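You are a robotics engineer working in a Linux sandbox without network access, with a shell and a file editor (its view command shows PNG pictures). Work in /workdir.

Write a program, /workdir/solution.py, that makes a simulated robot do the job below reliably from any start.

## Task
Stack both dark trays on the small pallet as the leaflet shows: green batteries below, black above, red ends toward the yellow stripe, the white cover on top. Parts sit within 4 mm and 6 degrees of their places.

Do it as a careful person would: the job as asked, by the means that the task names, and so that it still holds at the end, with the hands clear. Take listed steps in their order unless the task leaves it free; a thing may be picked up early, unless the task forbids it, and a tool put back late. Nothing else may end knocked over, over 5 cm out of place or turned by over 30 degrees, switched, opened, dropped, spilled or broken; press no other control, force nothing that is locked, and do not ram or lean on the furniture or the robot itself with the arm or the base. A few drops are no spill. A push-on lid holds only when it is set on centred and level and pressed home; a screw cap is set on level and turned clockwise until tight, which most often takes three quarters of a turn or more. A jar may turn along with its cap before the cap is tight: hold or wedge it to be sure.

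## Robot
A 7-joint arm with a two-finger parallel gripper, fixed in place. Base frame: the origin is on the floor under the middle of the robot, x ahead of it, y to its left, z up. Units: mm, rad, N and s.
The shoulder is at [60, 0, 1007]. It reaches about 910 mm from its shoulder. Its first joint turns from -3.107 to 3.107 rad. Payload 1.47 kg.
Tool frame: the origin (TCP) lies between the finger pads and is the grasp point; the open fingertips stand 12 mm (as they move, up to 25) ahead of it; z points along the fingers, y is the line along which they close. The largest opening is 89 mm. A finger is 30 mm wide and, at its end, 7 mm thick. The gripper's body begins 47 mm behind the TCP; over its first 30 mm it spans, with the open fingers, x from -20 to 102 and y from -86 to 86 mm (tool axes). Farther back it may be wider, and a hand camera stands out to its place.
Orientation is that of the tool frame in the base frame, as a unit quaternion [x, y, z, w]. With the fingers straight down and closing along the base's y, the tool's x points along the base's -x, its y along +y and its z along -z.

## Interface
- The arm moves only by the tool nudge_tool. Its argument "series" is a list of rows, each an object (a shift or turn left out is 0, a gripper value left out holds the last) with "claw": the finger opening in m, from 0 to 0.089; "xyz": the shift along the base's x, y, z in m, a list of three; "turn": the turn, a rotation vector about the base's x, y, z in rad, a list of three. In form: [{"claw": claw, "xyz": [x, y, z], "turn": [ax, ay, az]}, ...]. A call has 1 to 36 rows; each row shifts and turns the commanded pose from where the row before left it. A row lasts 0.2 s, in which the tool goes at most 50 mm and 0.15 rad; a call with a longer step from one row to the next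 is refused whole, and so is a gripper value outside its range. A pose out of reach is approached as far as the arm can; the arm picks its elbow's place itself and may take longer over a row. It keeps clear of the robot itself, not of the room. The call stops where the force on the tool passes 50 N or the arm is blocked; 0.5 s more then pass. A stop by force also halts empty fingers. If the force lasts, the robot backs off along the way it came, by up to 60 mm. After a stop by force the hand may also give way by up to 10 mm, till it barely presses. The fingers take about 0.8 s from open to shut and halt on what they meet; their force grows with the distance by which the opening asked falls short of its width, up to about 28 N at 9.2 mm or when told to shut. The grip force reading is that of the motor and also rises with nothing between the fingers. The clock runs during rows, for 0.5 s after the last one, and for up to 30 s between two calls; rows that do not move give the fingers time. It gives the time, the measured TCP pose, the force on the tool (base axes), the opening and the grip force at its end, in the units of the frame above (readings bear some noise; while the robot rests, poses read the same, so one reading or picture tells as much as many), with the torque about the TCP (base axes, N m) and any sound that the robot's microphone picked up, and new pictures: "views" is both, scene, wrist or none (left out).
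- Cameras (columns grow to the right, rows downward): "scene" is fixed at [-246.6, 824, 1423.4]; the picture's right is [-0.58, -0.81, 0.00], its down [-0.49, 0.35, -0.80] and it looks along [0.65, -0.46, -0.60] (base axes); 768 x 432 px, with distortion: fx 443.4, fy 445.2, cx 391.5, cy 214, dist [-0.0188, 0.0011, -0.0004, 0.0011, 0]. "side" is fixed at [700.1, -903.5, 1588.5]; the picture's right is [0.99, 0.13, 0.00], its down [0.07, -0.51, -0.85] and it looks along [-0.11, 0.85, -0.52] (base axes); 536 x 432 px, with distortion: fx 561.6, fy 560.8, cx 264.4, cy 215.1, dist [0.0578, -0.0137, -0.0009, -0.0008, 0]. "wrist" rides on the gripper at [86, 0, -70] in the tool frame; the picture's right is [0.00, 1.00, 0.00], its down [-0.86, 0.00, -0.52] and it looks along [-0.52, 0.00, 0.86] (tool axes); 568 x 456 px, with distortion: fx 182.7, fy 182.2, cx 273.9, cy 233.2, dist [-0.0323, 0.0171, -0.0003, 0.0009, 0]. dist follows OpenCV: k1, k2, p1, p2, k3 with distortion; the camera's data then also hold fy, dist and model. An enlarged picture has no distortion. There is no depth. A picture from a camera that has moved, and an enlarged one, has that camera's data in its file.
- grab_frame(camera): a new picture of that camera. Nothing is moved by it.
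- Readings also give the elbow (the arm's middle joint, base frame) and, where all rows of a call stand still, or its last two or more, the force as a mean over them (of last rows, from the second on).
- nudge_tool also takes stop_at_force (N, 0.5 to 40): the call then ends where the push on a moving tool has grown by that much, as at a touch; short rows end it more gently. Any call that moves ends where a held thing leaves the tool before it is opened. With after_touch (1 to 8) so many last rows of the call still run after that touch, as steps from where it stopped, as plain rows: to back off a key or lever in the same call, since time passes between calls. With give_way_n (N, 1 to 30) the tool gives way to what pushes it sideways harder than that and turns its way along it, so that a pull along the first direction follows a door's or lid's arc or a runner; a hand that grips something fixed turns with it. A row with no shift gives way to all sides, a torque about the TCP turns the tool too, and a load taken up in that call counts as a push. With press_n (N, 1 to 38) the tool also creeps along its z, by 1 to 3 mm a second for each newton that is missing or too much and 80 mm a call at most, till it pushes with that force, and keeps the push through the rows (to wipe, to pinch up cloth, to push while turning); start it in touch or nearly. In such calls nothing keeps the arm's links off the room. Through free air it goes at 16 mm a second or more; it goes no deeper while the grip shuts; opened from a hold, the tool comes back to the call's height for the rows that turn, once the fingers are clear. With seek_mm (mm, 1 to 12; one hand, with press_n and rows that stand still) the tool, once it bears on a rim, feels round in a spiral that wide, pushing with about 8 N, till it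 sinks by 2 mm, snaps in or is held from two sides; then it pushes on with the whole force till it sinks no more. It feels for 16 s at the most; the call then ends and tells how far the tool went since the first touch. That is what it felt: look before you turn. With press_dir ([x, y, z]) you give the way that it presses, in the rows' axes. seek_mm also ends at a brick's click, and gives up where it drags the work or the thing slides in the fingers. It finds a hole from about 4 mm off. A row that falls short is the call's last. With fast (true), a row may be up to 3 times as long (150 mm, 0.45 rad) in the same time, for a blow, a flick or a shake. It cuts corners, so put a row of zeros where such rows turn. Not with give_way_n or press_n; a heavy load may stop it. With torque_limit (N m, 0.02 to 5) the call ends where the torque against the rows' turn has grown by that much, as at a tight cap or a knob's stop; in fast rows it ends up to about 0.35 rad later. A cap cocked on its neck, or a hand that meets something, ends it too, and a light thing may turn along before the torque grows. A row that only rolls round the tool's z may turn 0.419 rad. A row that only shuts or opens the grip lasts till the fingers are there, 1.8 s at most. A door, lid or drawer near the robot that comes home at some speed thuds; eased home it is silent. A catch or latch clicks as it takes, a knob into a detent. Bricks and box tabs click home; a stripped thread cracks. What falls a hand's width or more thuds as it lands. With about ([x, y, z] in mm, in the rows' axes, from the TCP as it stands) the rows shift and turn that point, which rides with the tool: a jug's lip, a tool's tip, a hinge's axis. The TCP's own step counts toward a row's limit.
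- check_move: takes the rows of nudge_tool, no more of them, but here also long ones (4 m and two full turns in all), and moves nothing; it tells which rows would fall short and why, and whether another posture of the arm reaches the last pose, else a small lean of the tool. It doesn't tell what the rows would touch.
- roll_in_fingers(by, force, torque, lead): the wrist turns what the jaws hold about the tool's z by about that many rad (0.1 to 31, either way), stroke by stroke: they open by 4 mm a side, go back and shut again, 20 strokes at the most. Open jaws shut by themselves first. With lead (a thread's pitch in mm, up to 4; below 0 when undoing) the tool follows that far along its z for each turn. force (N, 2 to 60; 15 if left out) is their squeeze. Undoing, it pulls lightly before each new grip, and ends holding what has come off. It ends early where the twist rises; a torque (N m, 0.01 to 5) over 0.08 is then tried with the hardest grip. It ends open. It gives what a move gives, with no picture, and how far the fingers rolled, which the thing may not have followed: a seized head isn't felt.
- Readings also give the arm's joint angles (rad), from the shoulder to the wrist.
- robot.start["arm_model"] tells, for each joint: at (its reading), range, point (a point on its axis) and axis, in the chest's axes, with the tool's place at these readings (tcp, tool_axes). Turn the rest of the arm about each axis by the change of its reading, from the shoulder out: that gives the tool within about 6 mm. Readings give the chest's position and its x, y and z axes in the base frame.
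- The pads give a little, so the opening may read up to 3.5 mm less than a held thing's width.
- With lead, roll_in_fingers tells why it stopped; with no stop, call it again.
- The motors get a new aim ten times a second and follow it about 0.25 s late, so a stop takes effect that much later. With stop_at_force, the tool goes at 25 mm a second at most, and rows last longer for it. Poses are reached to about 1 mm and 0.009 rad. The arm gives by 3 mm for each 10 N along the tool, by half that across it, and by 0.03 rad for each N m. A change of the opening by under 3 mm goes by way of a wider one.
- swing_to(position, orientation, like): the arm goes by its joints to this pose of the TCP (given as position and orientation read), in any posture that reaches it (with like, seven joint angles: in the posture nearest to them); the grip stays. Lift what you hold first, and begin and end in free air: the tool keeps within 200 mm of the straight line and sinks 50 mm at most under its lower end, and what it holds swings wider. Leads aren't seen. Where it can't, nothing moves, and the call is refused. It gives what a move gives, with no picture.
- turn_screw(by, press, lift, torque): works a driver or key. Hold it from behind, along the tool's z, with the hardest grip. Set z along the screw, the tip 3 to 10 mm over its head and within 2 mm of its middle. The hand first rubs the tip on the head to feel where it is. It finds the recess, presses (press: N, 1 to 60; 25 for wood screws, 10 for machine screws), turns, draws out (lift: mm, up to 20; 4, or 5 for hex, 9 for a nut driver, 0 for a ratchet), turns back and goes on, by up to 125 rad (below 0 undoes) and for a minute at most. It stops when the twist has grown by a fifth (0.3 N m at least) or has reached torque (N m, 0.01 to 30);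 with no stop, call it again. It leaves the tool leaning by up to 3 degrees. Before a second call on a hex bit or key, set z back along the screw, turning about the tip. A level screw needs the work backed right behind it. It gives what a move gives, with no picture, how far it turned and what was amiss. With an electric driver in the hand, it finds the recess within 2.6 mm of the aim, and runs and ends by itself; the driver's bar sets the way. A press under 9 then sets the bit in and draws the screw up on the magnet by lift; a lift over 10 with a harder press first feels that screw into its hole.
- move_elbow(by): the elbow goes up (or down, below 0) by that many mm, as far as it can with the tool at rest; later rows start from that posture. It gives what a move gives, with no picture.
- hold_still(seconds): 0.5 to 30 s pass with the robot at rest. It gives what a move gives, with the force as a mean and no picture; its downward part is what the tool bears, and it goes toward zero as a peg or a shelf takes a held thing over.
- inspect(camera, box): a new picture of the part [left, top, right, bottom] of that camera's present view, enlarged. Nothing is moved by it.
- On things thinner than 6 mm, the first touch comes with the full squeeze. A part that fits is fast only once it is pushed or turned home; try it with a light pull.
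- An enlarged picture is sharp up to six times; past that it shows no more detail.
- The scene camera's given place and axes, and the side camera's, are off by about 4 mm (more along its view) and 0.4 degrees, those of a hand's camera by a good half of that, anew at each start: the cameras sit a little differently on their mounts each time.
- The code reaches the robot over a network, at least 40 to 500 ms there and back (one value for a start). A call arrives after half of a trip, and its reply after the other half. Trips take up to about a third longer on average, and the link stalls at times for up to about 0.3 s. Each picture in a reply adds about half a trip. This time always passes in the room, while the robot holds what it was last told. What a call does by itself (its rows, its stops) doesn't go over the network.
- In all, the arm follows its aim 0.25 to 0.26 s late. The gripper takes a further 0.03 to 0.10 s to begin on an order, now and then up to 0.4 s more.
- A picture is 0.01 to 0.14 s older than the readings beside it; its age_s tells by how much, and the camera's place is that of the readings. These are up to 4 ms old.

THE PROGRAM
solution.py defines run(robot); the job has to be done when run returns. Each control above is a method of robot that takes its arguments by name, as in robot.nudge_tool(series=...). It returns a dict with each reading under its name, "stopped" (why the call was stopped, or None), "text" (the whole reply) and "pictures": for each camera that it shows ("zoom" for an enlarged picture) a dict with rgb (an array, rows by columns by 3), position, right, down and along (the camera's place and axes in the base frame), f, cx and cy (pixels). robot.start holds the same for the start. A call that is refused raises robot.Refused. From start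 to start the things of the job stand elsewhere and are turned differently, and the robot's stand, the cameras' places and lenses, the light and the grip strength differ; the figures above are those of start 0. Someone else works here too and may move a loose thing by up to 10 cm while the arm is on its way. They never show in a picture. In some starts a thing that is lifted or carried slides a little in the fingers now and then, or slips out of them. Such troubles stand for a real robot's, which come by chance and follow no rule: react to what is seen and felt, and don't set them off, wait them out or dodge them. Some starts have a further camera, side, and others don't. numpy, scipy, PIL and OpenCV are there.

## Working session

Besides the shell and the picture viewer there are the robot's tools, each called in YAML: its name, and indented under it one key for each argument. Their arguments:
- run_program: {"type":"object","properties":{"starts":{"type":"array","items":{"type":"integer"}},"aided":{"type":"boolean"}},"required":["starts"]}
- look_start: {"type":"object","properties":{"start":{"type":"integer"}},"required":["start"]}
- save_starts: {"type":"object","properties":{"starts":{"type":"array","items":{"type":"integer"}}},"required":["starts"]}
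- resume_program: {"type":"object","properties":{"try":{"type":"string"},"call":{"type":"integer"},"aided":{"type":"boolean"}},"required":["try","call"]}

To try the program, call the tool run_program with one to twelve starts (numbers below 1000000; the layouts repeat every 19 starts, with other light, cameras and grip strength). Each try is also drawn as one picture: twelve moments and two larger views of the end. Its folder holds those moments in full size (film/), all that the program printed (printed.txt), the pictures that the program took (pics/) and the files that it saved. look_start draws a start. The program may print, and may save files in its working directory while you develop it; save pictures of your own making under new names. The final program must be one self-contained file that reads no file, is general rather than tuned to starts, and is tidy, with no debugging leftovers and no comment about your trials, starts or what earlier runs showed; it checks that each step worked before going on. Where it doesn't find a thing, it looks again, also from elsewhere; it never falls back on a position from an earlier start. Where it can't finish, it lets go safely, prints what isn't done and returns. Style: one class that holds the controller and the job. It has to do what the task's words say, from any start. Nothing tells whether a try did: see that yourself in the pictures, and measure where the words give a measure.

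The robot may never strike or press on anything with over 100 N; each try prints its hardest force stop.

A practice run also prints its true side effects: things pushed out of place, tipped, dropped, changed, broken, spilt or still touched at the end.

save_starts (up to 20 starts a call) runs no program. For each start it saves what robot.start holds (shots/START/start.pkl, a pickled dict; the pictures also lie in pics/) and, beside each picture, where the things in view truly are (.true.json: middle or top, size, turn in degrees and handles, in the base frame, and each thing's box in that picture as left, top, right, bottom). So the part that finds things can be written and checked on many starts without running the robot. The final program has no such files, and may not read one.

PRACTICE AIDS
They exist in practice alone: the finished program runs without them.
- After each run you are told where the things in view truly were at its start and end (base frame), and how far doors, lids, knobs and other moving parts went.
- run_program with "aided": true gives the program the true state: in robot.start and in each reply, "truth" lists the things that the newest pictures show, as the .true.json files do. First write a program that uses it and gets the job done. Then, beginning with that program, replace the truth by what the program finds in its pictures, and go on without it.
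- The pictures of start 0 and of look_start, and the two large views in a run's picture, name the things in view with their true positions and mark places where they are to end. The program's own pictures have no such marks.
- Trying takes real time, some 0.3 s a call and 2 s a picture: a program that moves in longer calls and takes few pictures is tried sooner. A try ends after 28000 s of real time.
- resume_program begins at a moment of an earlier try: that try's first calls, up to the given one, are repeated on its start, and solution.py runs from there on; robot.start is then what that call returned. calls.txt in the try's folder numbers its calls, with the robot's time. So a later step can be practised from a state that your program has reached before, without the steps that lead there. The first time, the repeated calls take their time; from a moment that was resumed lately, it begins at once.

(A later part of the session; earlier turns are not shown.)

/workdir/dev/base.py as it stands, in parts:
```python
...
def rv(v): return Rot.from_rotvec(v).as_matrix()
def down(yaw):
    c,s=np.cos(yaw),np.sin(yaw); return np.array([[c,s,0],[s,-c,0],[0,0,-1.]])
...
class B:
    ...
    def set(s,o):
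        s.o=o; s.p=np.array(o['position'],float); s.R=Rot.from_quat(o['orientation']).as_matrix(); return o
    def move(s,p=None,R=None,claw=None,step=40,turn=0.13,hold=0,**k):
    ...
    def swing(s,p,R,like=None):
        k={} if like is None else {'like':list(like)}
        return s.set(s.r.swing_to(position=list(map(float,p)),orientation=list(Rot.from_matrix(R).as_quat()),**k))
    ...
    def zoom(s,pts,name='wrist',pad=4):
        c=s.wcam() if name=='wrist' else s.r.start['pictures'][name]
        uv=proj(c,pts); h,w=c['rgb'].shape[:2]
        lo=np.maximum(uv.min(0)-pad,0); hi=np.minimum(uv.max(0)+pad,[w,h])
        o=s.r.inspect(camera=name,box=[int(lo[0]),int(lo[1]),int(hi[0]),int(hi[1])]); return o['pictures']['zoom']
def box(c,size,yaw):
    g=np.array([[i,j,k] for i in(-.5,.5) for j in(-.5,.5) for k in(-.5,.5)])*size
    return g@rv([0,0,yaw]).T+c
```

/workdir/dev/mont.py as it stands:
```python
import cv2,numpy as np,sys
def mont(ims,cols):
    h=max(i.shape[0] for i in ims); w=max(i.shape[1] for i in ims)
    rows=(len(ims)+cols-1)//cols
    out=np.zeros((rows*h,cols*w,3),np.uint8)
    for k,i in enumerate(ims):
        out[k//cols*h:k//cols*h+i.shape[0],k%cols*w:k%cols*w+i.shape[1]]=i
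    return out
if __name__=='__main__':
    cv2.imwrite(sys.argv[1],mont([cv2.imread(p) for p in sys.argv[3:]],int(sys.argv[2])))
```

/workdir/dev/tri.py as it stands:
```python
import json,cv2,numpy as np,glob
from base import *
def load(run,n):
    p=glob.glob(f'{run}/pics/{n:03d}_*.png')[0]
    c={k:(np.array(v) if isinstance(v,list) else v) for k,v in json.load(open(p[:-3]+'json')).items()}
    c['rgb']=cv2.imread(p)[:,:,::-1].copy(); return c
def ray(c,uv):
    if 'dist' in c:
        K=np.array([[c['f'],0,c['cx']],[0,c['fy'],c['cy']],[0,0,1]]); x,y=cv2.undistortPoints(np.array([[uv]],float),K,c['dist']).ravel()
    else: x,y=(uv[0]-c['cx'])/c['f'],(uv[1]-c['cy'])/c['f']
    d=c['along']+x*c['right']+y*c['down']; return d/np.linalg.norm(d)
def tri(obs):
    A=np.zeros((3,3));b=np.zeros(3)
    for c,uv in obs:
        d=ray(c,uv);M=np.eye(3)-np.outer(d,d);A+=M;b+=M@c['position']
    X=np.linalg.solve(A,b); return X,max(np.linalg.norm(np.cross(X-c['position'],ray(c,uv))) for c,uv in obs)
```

```bash
cd /workdir; R=runs/005_start17; head -18 $R/printed.txt | cut -c1-150; L=($(ls $R/pics/*.png)); echo ${L[@]}; python3 dev/mont.py v/a.png 3 ${L[@]:3:12}
```

```text
swing [500.3, -429.4, 900.8] [0.935, 0.355, 0.001, -0.001] [0.3, 0.0, -0.4] [0.05, -0.03, 0.0] 88.6 0.0 3.5 None
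again [499.7, -429.9, 898.8] [0.936, 0.351, -0.002, 0.001] [0.1, -0.1, 1.1] [0.01, -0.02, 0.04] 88.6 0.2 5.2 None
again [499.9, -430.4, 899.1] [0.935, 0.354, 0.0, -0.001] [0.1, 0.4, -0.7] [-0.05, 0.01, 0.01] 88.6 0.0 6.2 None
w [499.7, -430.8, 899.4] [0.935, 0.354, 0.001, 0.0] [-0.5, -0.4, -0.2] [-0.01, -0.01, -0.01] 88.6 0.1 7.7 None
w [499.7, -430.7, 899.4] [0.935, 0.354, 0.001, 0.0] [-0.3, -0.7, -0.3] [-0.03, 0.01, 0.03] 37.1 0.0 10.3 None
w [499.7, -430.7, 899.4] [0.935, 0.354, 0.001, 0.0] [-0.8, 1.4, 0.8] [-0.02, 0.0, 0.04] 0.2 20.6 12.6 None
turned [500.0, -429.4, 900.7] [0.91, -0.415, 0.002, 0.0] [0.1, -0.9, -0.4] [0.01, -0.02, -0.01] 36.5 0.1 16.3 None
above [568.0, -485.7, 774.5] [1.0, 0.003, 0.001, 0.001] [-0.4, 0.6, 0.1] [-0.03, -0.01, 0.03] 89.1 0.1 21.4 None
stopped stopped in row 13: the force on the tool changed by as much as was asked; the commanded pose now lies on the row's line, as far along as the t
touch 89 [570.1, -485.6, 752.3] [1.0, 0.003, 0.0, 0.0] [-0.3, -0.1, 0.3] [0.03, 0.0, -0.01] 89.1 0.4 24.8 stopped in row 13: the force on the tool cha
above [570.5, -485.2, 774.4] [1.0, 0.004, 0.001, 0.001] [0.1, 1.0, 0.7] [0.01, 0.02, -0.01] 60.0 0.0 26.6 None
stopped stopped in row 9: the force on the tool changed by as much as was asked; the commanded pose now lies on the row's line, as far along as the to
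touch 60 [570.7, -485.0, 761.1] [1.0, 0.004, 0.0, 0.0] [0.4, -0.7, 0.8] [0.01, -0.01, -0.01] 60.0 0.0 29.2 stopped in row 9: the force on the tool cha
above [570.6, -484.9, 774.8] [1.0, 0.004, 0.001, 0.001] [0.2, 1.1, 0.0] [0.01, -0.03, 0.01] 36.9 0.1 31.0 None
stopped stopped in row 8: the force on the tool changed by as much as was asked; the commanded pose now lies on the row's line, as far along as the to
touch 37 [569.9, -485.5, 764.2] [1.0, 0.004, 0.0, 0.0] [-0.4, 0.7, 0.9] [0.01, -0.02, 0.0] 36.9 0.0 33.4 stopped in row 8: the force on the tool chang
above [569.6, -484.1, 774.7] [1.0, 0.004, 0.0, 0.0] [-0.1, 0.3, 0.6] [0.02, 0.0, 0.02] 20.0 0.1 35.2 None
stopped stopped in row 8: the force on the tool changed by as much as was asked; the commanded pose now lies on the row's line, as far along as the to
runs/005_start17/pics/000_scene.png runs/005_start17/pics/000_side.png runs/005_start17/pics/000_wrist.png runs/005_start17/pics/006_zoom.png runs/005_start17/pics/009_zoom.png runs/005_start17/pics/011_zoom.png runs/005_start17/pics/014_zoom.png runs/005_start17/pics/033_wrist.png runs/005_start17/pics/034_wrist.png runs/005_start17/pics/039_wrist.png runs/005_start17/pics/042_zoom.png runs/005_start17/pics/044_zoom.png runs/005_start17/pics/047_zoom.png runs/005_start17/pics/050_zoom.png runs/005_start17/pics/053_wrist.png
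```

View /workdir/v/a.png

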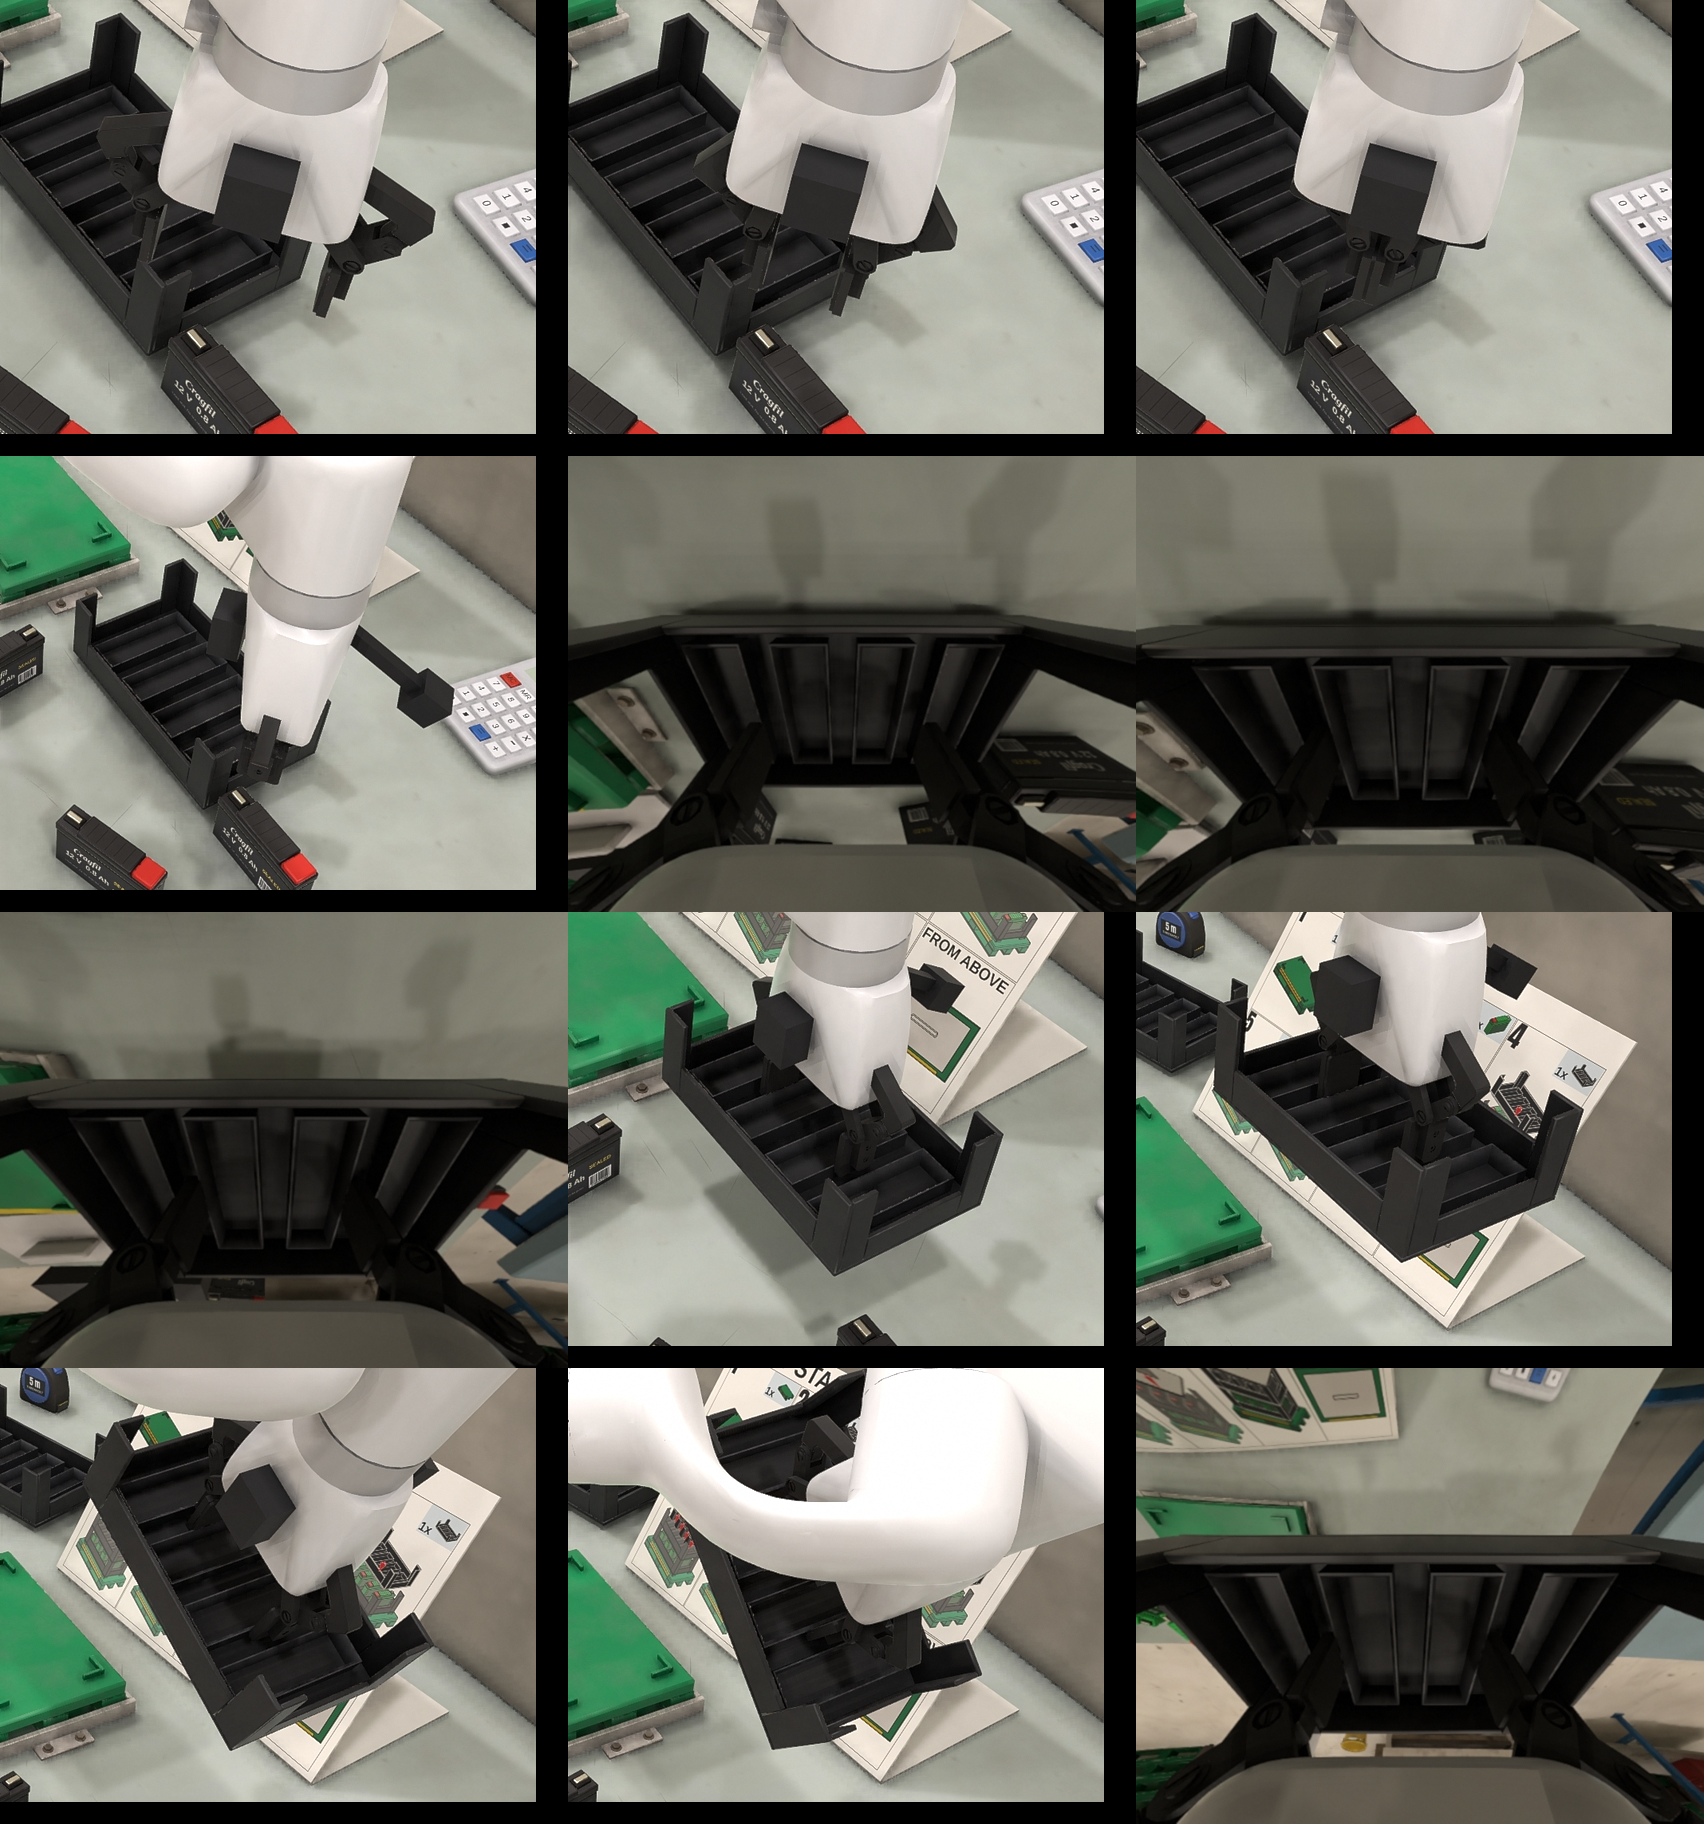

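```bash
cd /workdir/dev; cat > lay.py <<'E'
import json,pickle,numpy as np
def things(s):
    st=pickle.load(open(f'shots/{s}/start.pkl','rb')); th={}
    for c in st['pictures']:
        for t in json.load(open(f'shots/{s}/pics/000_{c}.true.json'))['things']: th[(t['name'],tuple(t['centre']))]=t
    return list(th.values())
def outline(t):
    a,b=t['size'][0]/2,t['size'][1]/2; u=np.linspace(-1,1,60); P=np.vstack([np.c_[u*a,0*u+b],np.c_[u*a,0*u-b],np.c_[0*u+a,u*b],np.c_[0*u-a,u*b]])
    y=np.radians(t['yaw']); return P@np.array([[np.cos(y),np.sin(y)],[-np.sin(y),np.cos(y)]])+t['centre'][:2]
if __name__=='__main__':
  from scipy.spatial.distance import cdist
  for s in range(19):
    T=things(s); o=''
    for t in T:
        x,y=t['centre'][0]-60,t['centre'][1]; d=np.hypot(x,y); phi=abs((t['yaw']-np.degrees(np.arctan2(y,x))+90)%180-90)
        if 'tray' in t['name'] or d>700 or d<310: o+=f" {t['name'].split()[-1]} d{d:.0f} phi{phi:.0f};"
    g=sorted((round(cdist(outline(a),outline(b)).min()),a['name'].split()[-1],b['name'].split()[-1]) for i,a in enumerate(T) for b in T[:i])
    print(s,o,g[:3])
E
python3 lay.py
cd ..; cat dev/base.py > solution.py; cat >> solution.py <<'E'
def run(robot):
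    b=B(robot); rad=np.radians
    np.set_printoptions(precision=1,suppress=True)
    cmd=[np.array([450,50,1000.]),down(0)]
    b.swing(*cmd)
    def err(tag): print(tag,'err',b.p-cmd[0],1000*Rot.from_matrix(b.R@cmd[1].T).as_rotvec(),b.o['clock'],b.o['stopped'] or '')
    def go(d,w=(0,0,0),n=1,hold=0,**k):
        d=np.array(d,float); w=np.array(w,float)
        b.set(robot.nudge_tool(series=[{'xyz':list(d/n/1000),'turn':list(w/n)}]*n+[{'xyz':[0,0,0]}]*hold,**k)); cmd[0]=cmd[0]+d; cmd[1]=rv(w)@cmd[1]; err(str(d)+str(w))
    err('swing'); go([0,0,0]); go([0,0,0],hold=5)
    go([100,0,0],n=3); go([0,0,0]); go([0,0,0],hold=5)
    for i in range(4): go([.5,0,0])
    for i in range(4): go([-.5,0,0])
    for i in range(3): go([0,1,0])
    for i in range(3): go([0,-1,0])
    for i in range(4): go([0,0,-10],n=2)
    for i in range(2): go([0,0,20],n=2)
    for i in range(3): go([0,0,-30],n=6); go([0,0,30],n=2)
    go([0,0,0],[0,0,1.2],n=3); go([0,0,0],hold=3); go([0,0,0],[0,0,-1.2],n=3);go([0,0,0],hold=3)
    go([-100,-300,0],n=7); go([0,0,0],hold=3)
    print(robot.check_move(series=[{'xyz':[0.4,0,0]}]))
    print(robot.check_move(series=[{'xyz':[0.1,0,0]}]))
    print(robot.check_move(series=[{'xyz':[0,0,0],'turn':[0,0,4]}]))
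    b.swing([200,-500,1000],down(rad(-100)))
    for w in (89,60,33,10):
        b.move(claw=w,hold=2,views='wrist')
        robot.inspect(camera='wrist',box=[270,240,450,400])
    b.move(claw=60)
    for nm in('side','scene'):
      for a in (np.pi,np.pi/2):
        sd=robot.start['pictures'][nm]
        p=np.array([480,-330,1080.]) if nm=='side' else np.array([380,250,1080.]); d=sd['position']-p; d/=np.linalg.norm(d)
        z=np.array([0,0,-1.]); z-=d*(z@d); z/=np.linalg.norm(z); R=np.c_[d,np.cross(z,d),z]@rv([0,0,a])
        try: b.swing(p,R)
        except robot.Refused as e: print(e); continue
        b.zoom(box(b.p-z*50,np.array([130,130,130]),0),nm); print(nm,b.o['position'],b.o['orientation'])
        b.zoom(box(b.p,np.array([50,50,50]),0),nm)
E
```

```text
0  tray d734 phi30; tray d800 phi63; [(21, 'battery', 'battery'), (27, 'battery', 'tray'), (29, 'cover', 'battery')]
1  tray d573 phi77; tray d797 phi28; [(25, 'battery', 'battery'), (29, 'cover', 'battery'), (36, 'battery', 'battery')]
2  tray d797 phi81; tray d796 phi68; battery d708 phi29; [(20, 'battery', 'battery'), (33, 'battery', 'tray'), (41, 'cover', 'battery')]
3  tray d778 phi57; tray d768 phi15; [(26, 'battery', 'battery'), (30, 'battery', 'battery'), (31, 'battery', 'battery')]
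4  tray d659 phi39; tray d819 phi14; battery d721 phi51; battery d742 phi86; [(17, 'battery', 'battery'), (18, 'battery', 'battery'), (21, 'cover', 'battery')]
5  tray d661 phi28; tray d648 phi56; [(15, 'cover', 'battery'), (26, 'battery', 'tray'), (31, 'battery', 'battery')]
6  tray d564 phi67; tray d658 phi49; battery d726 phi89; battery d779 phi6; [(16, 'battery', 'tray'), (22, 'battery', 'tray'), (26, 'battery', 'battery')]
7  tray d741 phi0; tray d861 phi36; battery d713 phi49; [(27, 'battery', 'battery'), (31, 'cover', 'battery'), (47, 'pallet', 'battery')]
8  tray d637 phi81; tray d759 phi78; [(31, 'pallet', 'cover'), (36, 'battery', 'tray'), (40, 'pallet', 'tray')]
9  tray d705 phi68; tray d778 phi16; battery d717 phi54; [(21, 'battery', 'tray'), (24, 'battery', 'battery'), (28, 'battery', 'battery')]
10  tray d757 phi42; tray d798 phi41; [(20, 'battery', 'battery'), (26, 'battery', 'battery'), (39, 'battery', 'battery')]
11  tray d694 phi1; tray d763 phi43; [(29, 'battery', 'tray'), (29, 'cover', 'battery'), (50, 'battery', 'battery')]
12  tray d633 phi39; battery d729 phi73; tray d738 phi53; [(17, 'cover', 'battery'), (24, 'cover', 'battery'), (25, 'battery', 'battery')]
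13  tray d776 phi5; tray d768 phi15; [(23, 'pallet', 'cover'), (28, 'cover', 'battery'), (28, 'cover', 'battery')]
14  tray d682 phi11; tray d777 phi63; [(17, 'battery', 'tray'), (21, 'battery', 'battery'), (42, 'battery', 'tray')]
15  tray d688 phi79; tray d742 phi70; [(19, 'cover', 'battery'), (26, 'battery', 'battery'), (34, 'pallet', 'cover')]
16  tray d713 phi59; tray d695 phi17; [(15, 'cover', 'battery'), (16, 'cover', 'battery'), (21, 'cover', 'battery')]
17  tray d749 phi76; tray d564 phi58; battery d294 phi49; cover d284 phi87; leaflet d721 phi82; [(16, 'battery', 'tray'), (21, 'battery', 'battery'), (30, 'pallet', 'cover')]
18  tray d688 phi28; tray d808 phi75; battery d721 phi32; [(22, 'cover', 'battery'), (31, 'cover', 'battery'), (43, 'battery', 'battery')]
```

run_program:
  starts: [17]

```text
start 17: the program ran to its end; ended at 82 s after 63 calls; force stops 0; side effects: none; picture: runs/006_start17/film.png
truly, at the start (base frame, mm): dark pocket tray middle [709.0, 373.0, 780.0], turned 106.0 degrees; slim green battery middle [376.0, 340.0, 769.0], turned -121.0 degrees; slim green battery middle [333.0, 250.0, 769.0], turned 15.0 degrees; slim green battery middle [299.0, 484.0, 769.0], turned 135.0 degrees; slim green battery middle [434.0, 463.0, 769.0], turned 132.0 degrees; dark pocket tray middle [553.0, -273.0, 780.0], turned -87.0 degrees; slim black battery middle [397.0, -171.0, 769.0], turned 11.0 degrees; slim black battery middle [252.0, -222.0, 769.0], turned 82.0 degrees; slim black battery middle [505.0, -450.0, 769.0], turned 93.0 degrees; slim black battery middle [385.0, -404.0, 769.0], turned 112.0 degrees; stack cover middle [341.0, 40.0, 759.0], turned -85.0 degrees; small pallet middle [525.0, 50.0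, 763.0], turned -90.0 degrees; leaflet middle [780.0, -29.0, 873.0], turned -84.0 degrees
truly, at the end (base frame, mm): dark pocket tray middle [709.0, 373.0, 780.0], turned 106.0 degrees; slim green battery middle [376.0, 340.0, 769.0], turned -121.0 degrees; slim green battery middle [333.0, 250.0, 769.0], turned 15.0 degrees; slim green battery middle [299.0, 484.0, 769.0], turned 135.0 degrees; slim green battery middle [434.0, 463.0, 769.0], turned 132.0 degrees; dark pocket tray middle [553.0, -273.0, 780.0], turned -87.0 degrees; slim black battery middle [397.0, -171.0, 769.0], turned 11.0 degrees; slim black battery middle [252.0, -222.0, 769.0], turned 82.0 degrees; slim black battery middle [505.0, -450.0, 769.0], turned 93.0 degrees; slim black battery middle [385.0, -404.0, 769.0], turned 112.0 degrees; stack cover middle [341.0, 40.0, 759.0], turned -85.0 degrees; small pallet middle [525.0, 50.0, 763.0], turned -90.0 degrees
.][0. 0. 0.] err [ 0.   0.8 -0.1] [-4.  0.  0.] 20.7 
[0. 1. 0.][0. 0. 0.] err [0.5 0.5 0. ] [-4.  0.  0.] 21.6 
[ 0. -1.  0.][0. 0. 0.] err [0.5 1.4 0. ] [-4.  0.  0.] 22.6 
[ 0. -1.  0.][0. 0. 0.] err [ 0.6  0.5 -0.2] [-4.  0.  0.] 23.7 
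[ 0. -1.  0.][0. 0. 0.] err [0.  0.8 0. ] [-4.  0.  0.] 24.6 
[  0.   0. -10.][0. 0. 0.] err [0.2 0.8 0. ] [-4.  0.  0.] 25.8 
[  0.   0. -10.][0. 0. 0.] err [ 0.2  1.1 -0.4] [-2.  0.  0.] 27.0 
[  0.   0. -10.][0. 0. 0.] err [ 0.4 -0.3 -0.8] [-4.  2.  0.] 28.1 
[  0.   0. -10.][0. 0. 0.] err [ 0.  -0.3 -0.5] [-4.  2.  0.] 29.4 
[ 0.  0. 20.][0. 0. 0.] err [0.  0.3 0.2] [-4. -2.  0.] 30.5 
[ 0.  0. 20.][0. 0. 0.] err [ 0.  -0.3  0.5] [-4.  0.  0.] 31.6 
[  0.   0. -30.][0. 0. 0.] err [ 0.2  0.5 -0.1] [-4.  2.  0.] 33.6 
[ 0.  0. 30.][0. 0. 0.] err [ 0.  -0.5 -0.9] [-4.  0.  0.] 34.8 
[  0.   0. -30.][0. 0. 0.] err [-0.3 -1.4 -0.7] [-4.  0.  0.] 36.7 
[ 0.  0. 30.][0. 0. 0.] err [ 0.1 -0.5 -0.6] [-4.  0.  0.] 37.9 
[  0.   0. -30.][0. 0. 0.] err [-0.9  0.4  0. ] [-4.  0.  0.] 39.9 
[ 0.  0. 30.][0. 0. 0.] err [-0.6 -0.6 -0.2] [-4.  0.  0.] 41.0 
[0. 0. 0.][0.  0.  1.2] err [0.1 0.6 0. ] [ 0.6 -4.4  2.6] 42.4 
[0. 0. 0.][0. 0. 0.] err [ 0.   0.5 -0.3] [ 0.6 -4.4 -1.8] 44.0 
[0. 0. 0.][ 0.   0.  -1.2] err [-0.4  0.9  1. ] [-4. -0. -4.] 45.3 
[0. 0. 0.][0. 0. 0.] err [-0.5  0.4  0.5] [-4. -0.  2.] 46.9 
[-100. -300.    0.][0. 0. 0.] err [1.5 1.2 0.4] [-4. -0.  2.] 49.9 
[0. 0. 0.][0. 0. 0.] err [0.7 0.4 0.3] [-4. -0.  2.] 52.2 
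{'stopped': None, 'text': 'would fall short: row 1 (row 1: the arm is stretched; short by 160.0 mm and 0.0 rad; no clear posture reaches the last pose from here)', 'would fall short': 'row 1 (row 1: the arm is stretched; short by 160.0 mm and 0.0 rad; no clear posture reaches the last pose from here)', 'pictures': {}}
{'stopped': None, 'text': 'every row is in reach', 'every row is in reach': '', 'pictures': {}}
{'stopped': None, 'text': 'would fall short: row 1 (row 1: joint 7 at its end (1 is at the shoulder); short by 1.0 mm and 0.576 rad; another posture of the arm reaches the last pose)', 'would fall short': 'row 1 (row 1: joint 7 at its end (1 is at the shoulder); short by 1.0 mm and 0.576 rad; another posture of the arm reaches the last pose)', 'pictures': {}}
side [480.0, -329.9, 1080.3] [0.861, 0.404, -0.281, 0.13]
side [480.4, -329.8, 1080.7] [0.322, 0.895, -0.291, -0.106]
scene [380.2, 250.1, 1079.9] [0.877, -0.244, -0.398, -0.112]
scene [379.9, 249.8, 1080.2] [0.793, 0.448, -0.203, -0.36]
```

```bash
cd /workdir; R=runs/006_start17; head -16 $R/printed.txt | cut -c1-150; L=($(ls $R/pics/*zoom.png)); echo ${L[@]}; python3 dev/mont.py v/a.png 3 ${L[@]:0:4} ${L[@]:4:2};  python3 dev/mont.py v/b.png 2 ${L[@]:6:6}
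```

```text
swing err [-0.2  0.2 -0.5] [-4.  0.  2.] 3.7 
[0. 0. 0.][0. 0. 0.] err [ 0.1 -0.1 -0.1] [-4.  0.  0.] 4.7 
[0. 0. 0.][0. 0. 0.] err [ 0.  -0.1 -0.1] [-4.  0.  0.] 6.6 
[100.   0.   0.][0. 0. 0.] err [ 1.8  1.2 -0.1] [-2.  2.  0.] 8.1 
[0. 0. 0.][0. 0. 0.] err [ 1.3  1.4 -0.1] [-4.  0.  0.] 9.1 
[0. 0. 0.][0. 0. 0.] err [ 1.4  1.4 -0.1] [-4.  0.  0.] 11.0 
[0.5 0.  0. ][0. 0. 0.] err [ 0.9  1.4 -0.1] [-4.  0.  0.] 12.0 
[0.5 0.  0. ][0. 0. 0.] err [ 0.4  1.4 -0.1] [-4.  0.  0.] 13.0 
[0.5 0.  0. ][0. 0. 0.] err [0.7 0.7 0. ] [-4.  0.  0.] 13.9 
[0.5 0.  0. ][0. 0. 0.] err [ 0.1  0.7 -0.1] [-4.  0.  0.] 14.9 
[-0.5  0.   0. ][0. 0. 0.] err [ 0.6  0.7 -0.1] [-4.  0.  0.] 15.9 
[-0.5  0.   0. ][0. 0. 0.] err [0.3 0.  0. ] [-4.  0.  0.] 16.9 
[-0.5  0.   0. ][0. 0. 0.] err [0.8 0.  0.1] [-4.  0.  0.] 17.8 
[-0.5  0.   0. ][0. 0. 0.] err [ 0.8  0.7 -0.2] [-4.  0.  0.] 18.8 
[0. 1. 0.][0. 0. 0.] err [0.  0.5 0. ] [-4.  0.  0.] 19.7 
[0. 1. 0.][0. 0. 0.] err [ 0.   0.8 -0.1] [-4.  0.  0.] 20.7 
runs/006_start17/pics/053_zoom.png runs/006_start17/pics/056_zoom.png runs/006_start17/pics/058_zoom.png runs/006_start17/pics/060_zoom.png runs/006_start17/pics/064_zoom.png runs/006_start17/pics/065_zoom.png runs/006_start17/pics/068_zoom.png runs/006_start17/pics/069_zoom.png runs/006_start17/pics/072_zoom.png runs/006_start17/pics/073_zoom.png runs/006_start17/pics/075_zoom.png runs/006_start17/pics/076_zoom.png
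```

View /workdir/v/a.png

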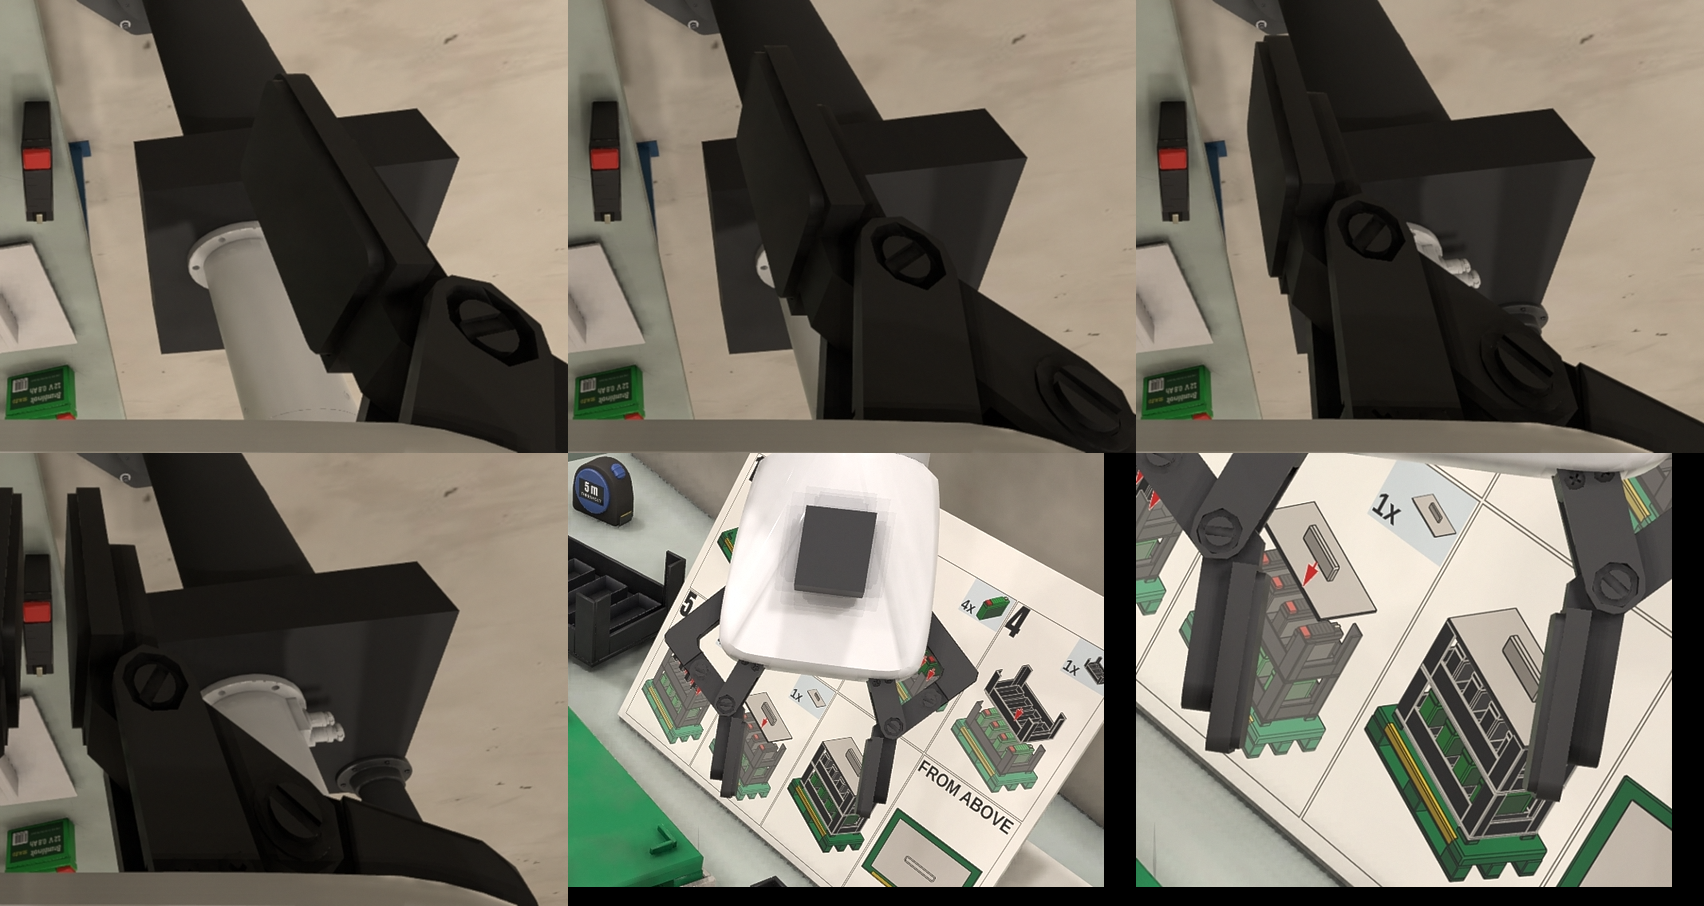

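View /workdir/v/b.png

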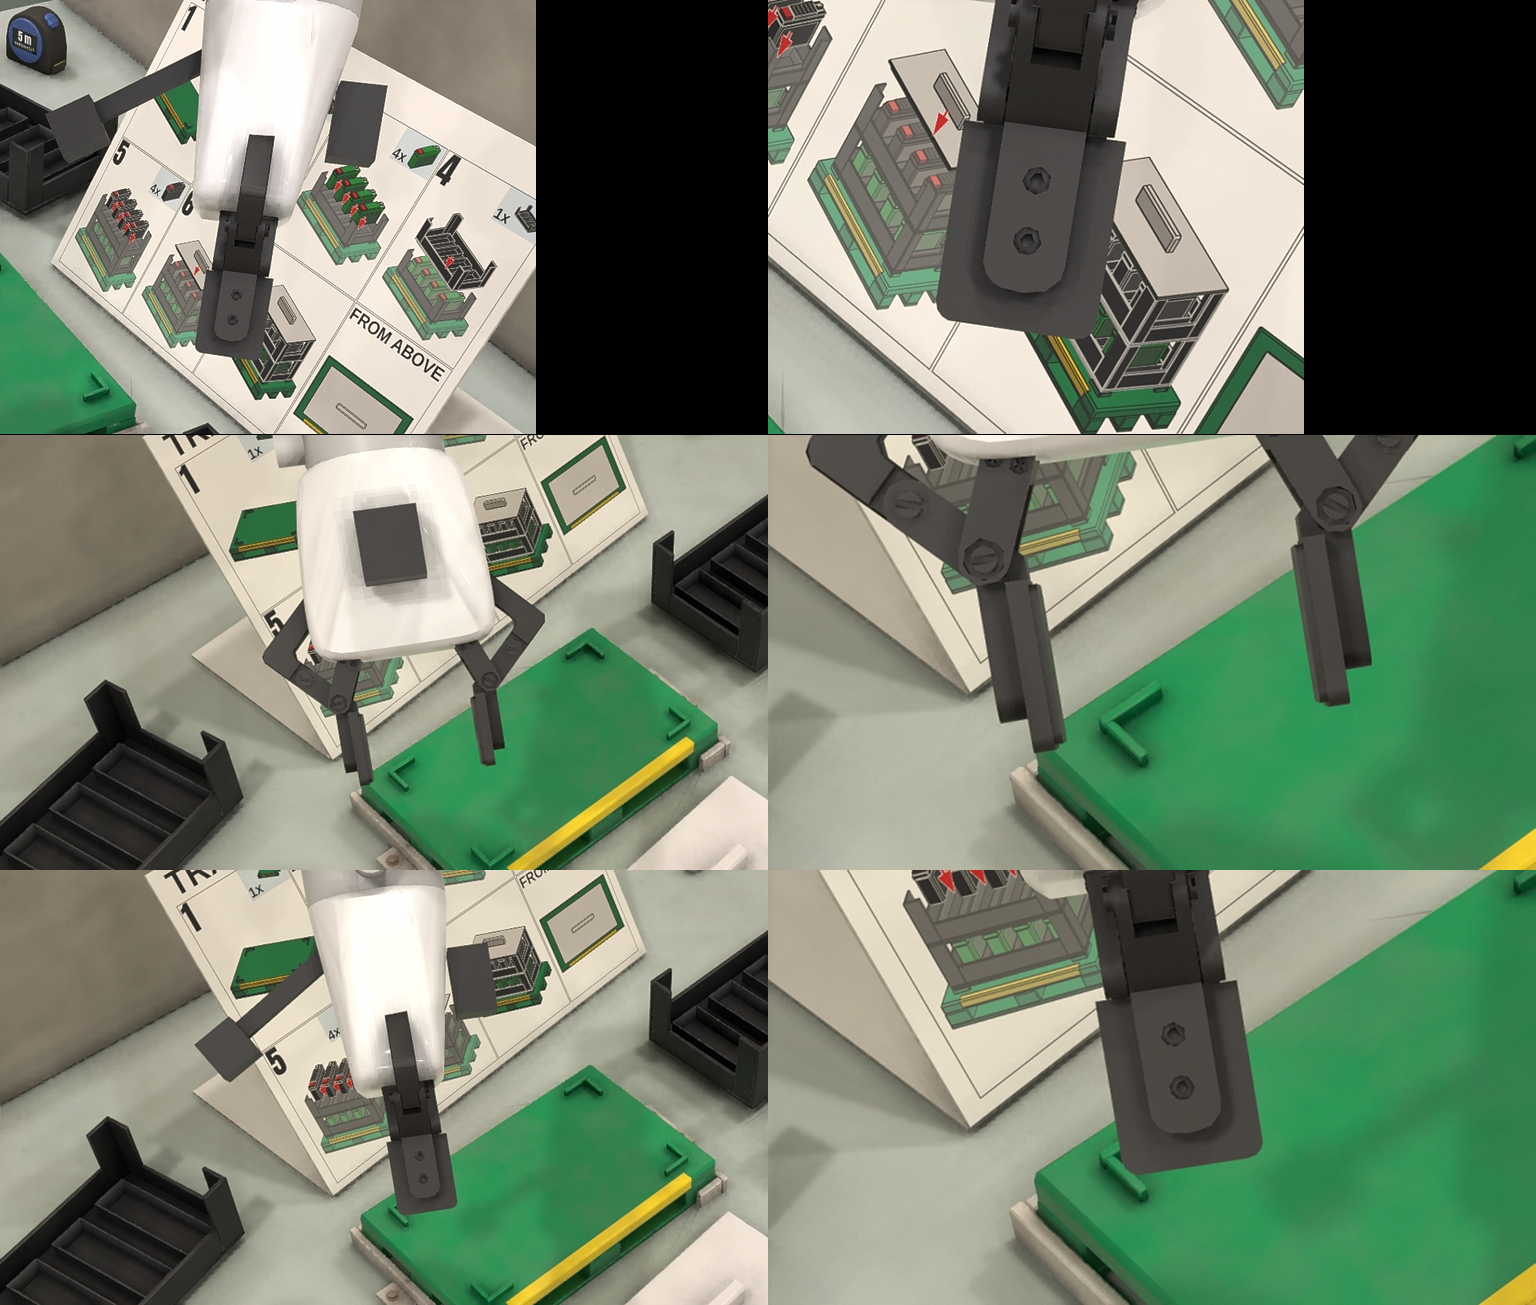

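```bash
cd /workdir; python3 - <<'E'
import json
print([t for c in('scene','side','wrist') for t in json.load(open(f'shots/17/pics/000_{c}.true.json'))['things'] if t['name']=='leaflet'])
E
cd dev; cat > m2.py <<'E'
from tri import *
np.set_printoptions(precision=1,suppress=True)
# leaflet corners, start 0
sc=load('shots/0',0); 
import pickle
st=pickle.load(open('shots/0/start.pkl','rb')); sc=st['pictures']['scene']; z=load('runs/002_start0',1)
for a,b in (((158,117),(167,18)),((252,64),(477,156)),((228,237),(43,272))): print(tri([(sc,a),(z,b)]))
E
python3 m2.py; cd ..; python3 dev/mont.py v/a.png 3 shots/{0,2,4,9,10,14,15,16,17}/pics/000_side.png
```

```text
[{'name': 'leaflet', 'centre': [780.0, -29.0, 873.0], 'size': [420.0, 193.0, 265.0], 'yaw': -84.0, 'tilt': 0, 'foot_top_z': [740.0, 1005.0], 'box': [260, 35, 406, 195]}, {'name': 'leaflet', 'centre': [780.0, -29.0, 873.0], 'size': [420.0, 193.0, 265.0], 'yaw': -84.0, 'tilt': 0, 'foot_top_z': [740.0, 1005.0], 'box': [291, 38, 501, 255]}, {'name': 'leaflet', 'centre': [780.0, -29.0, 873.0], 'size': [420.0, 193.0, 265.0], 'yaw': -84.0, 'tilt': 0, 'foot_top_z': [740.0, 1005.0], 'box': [182, 244, 387, 389]}]
(array([ 738.8,  718.7, 1017. ]), np.float64(8.235534647157277))
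(array([1007.7,  413.6, 1003.5]), np.float64(1.2553314840531185))
(array([626.8, 665.3, 734.2]), np.float64(13.668894589269648))
```

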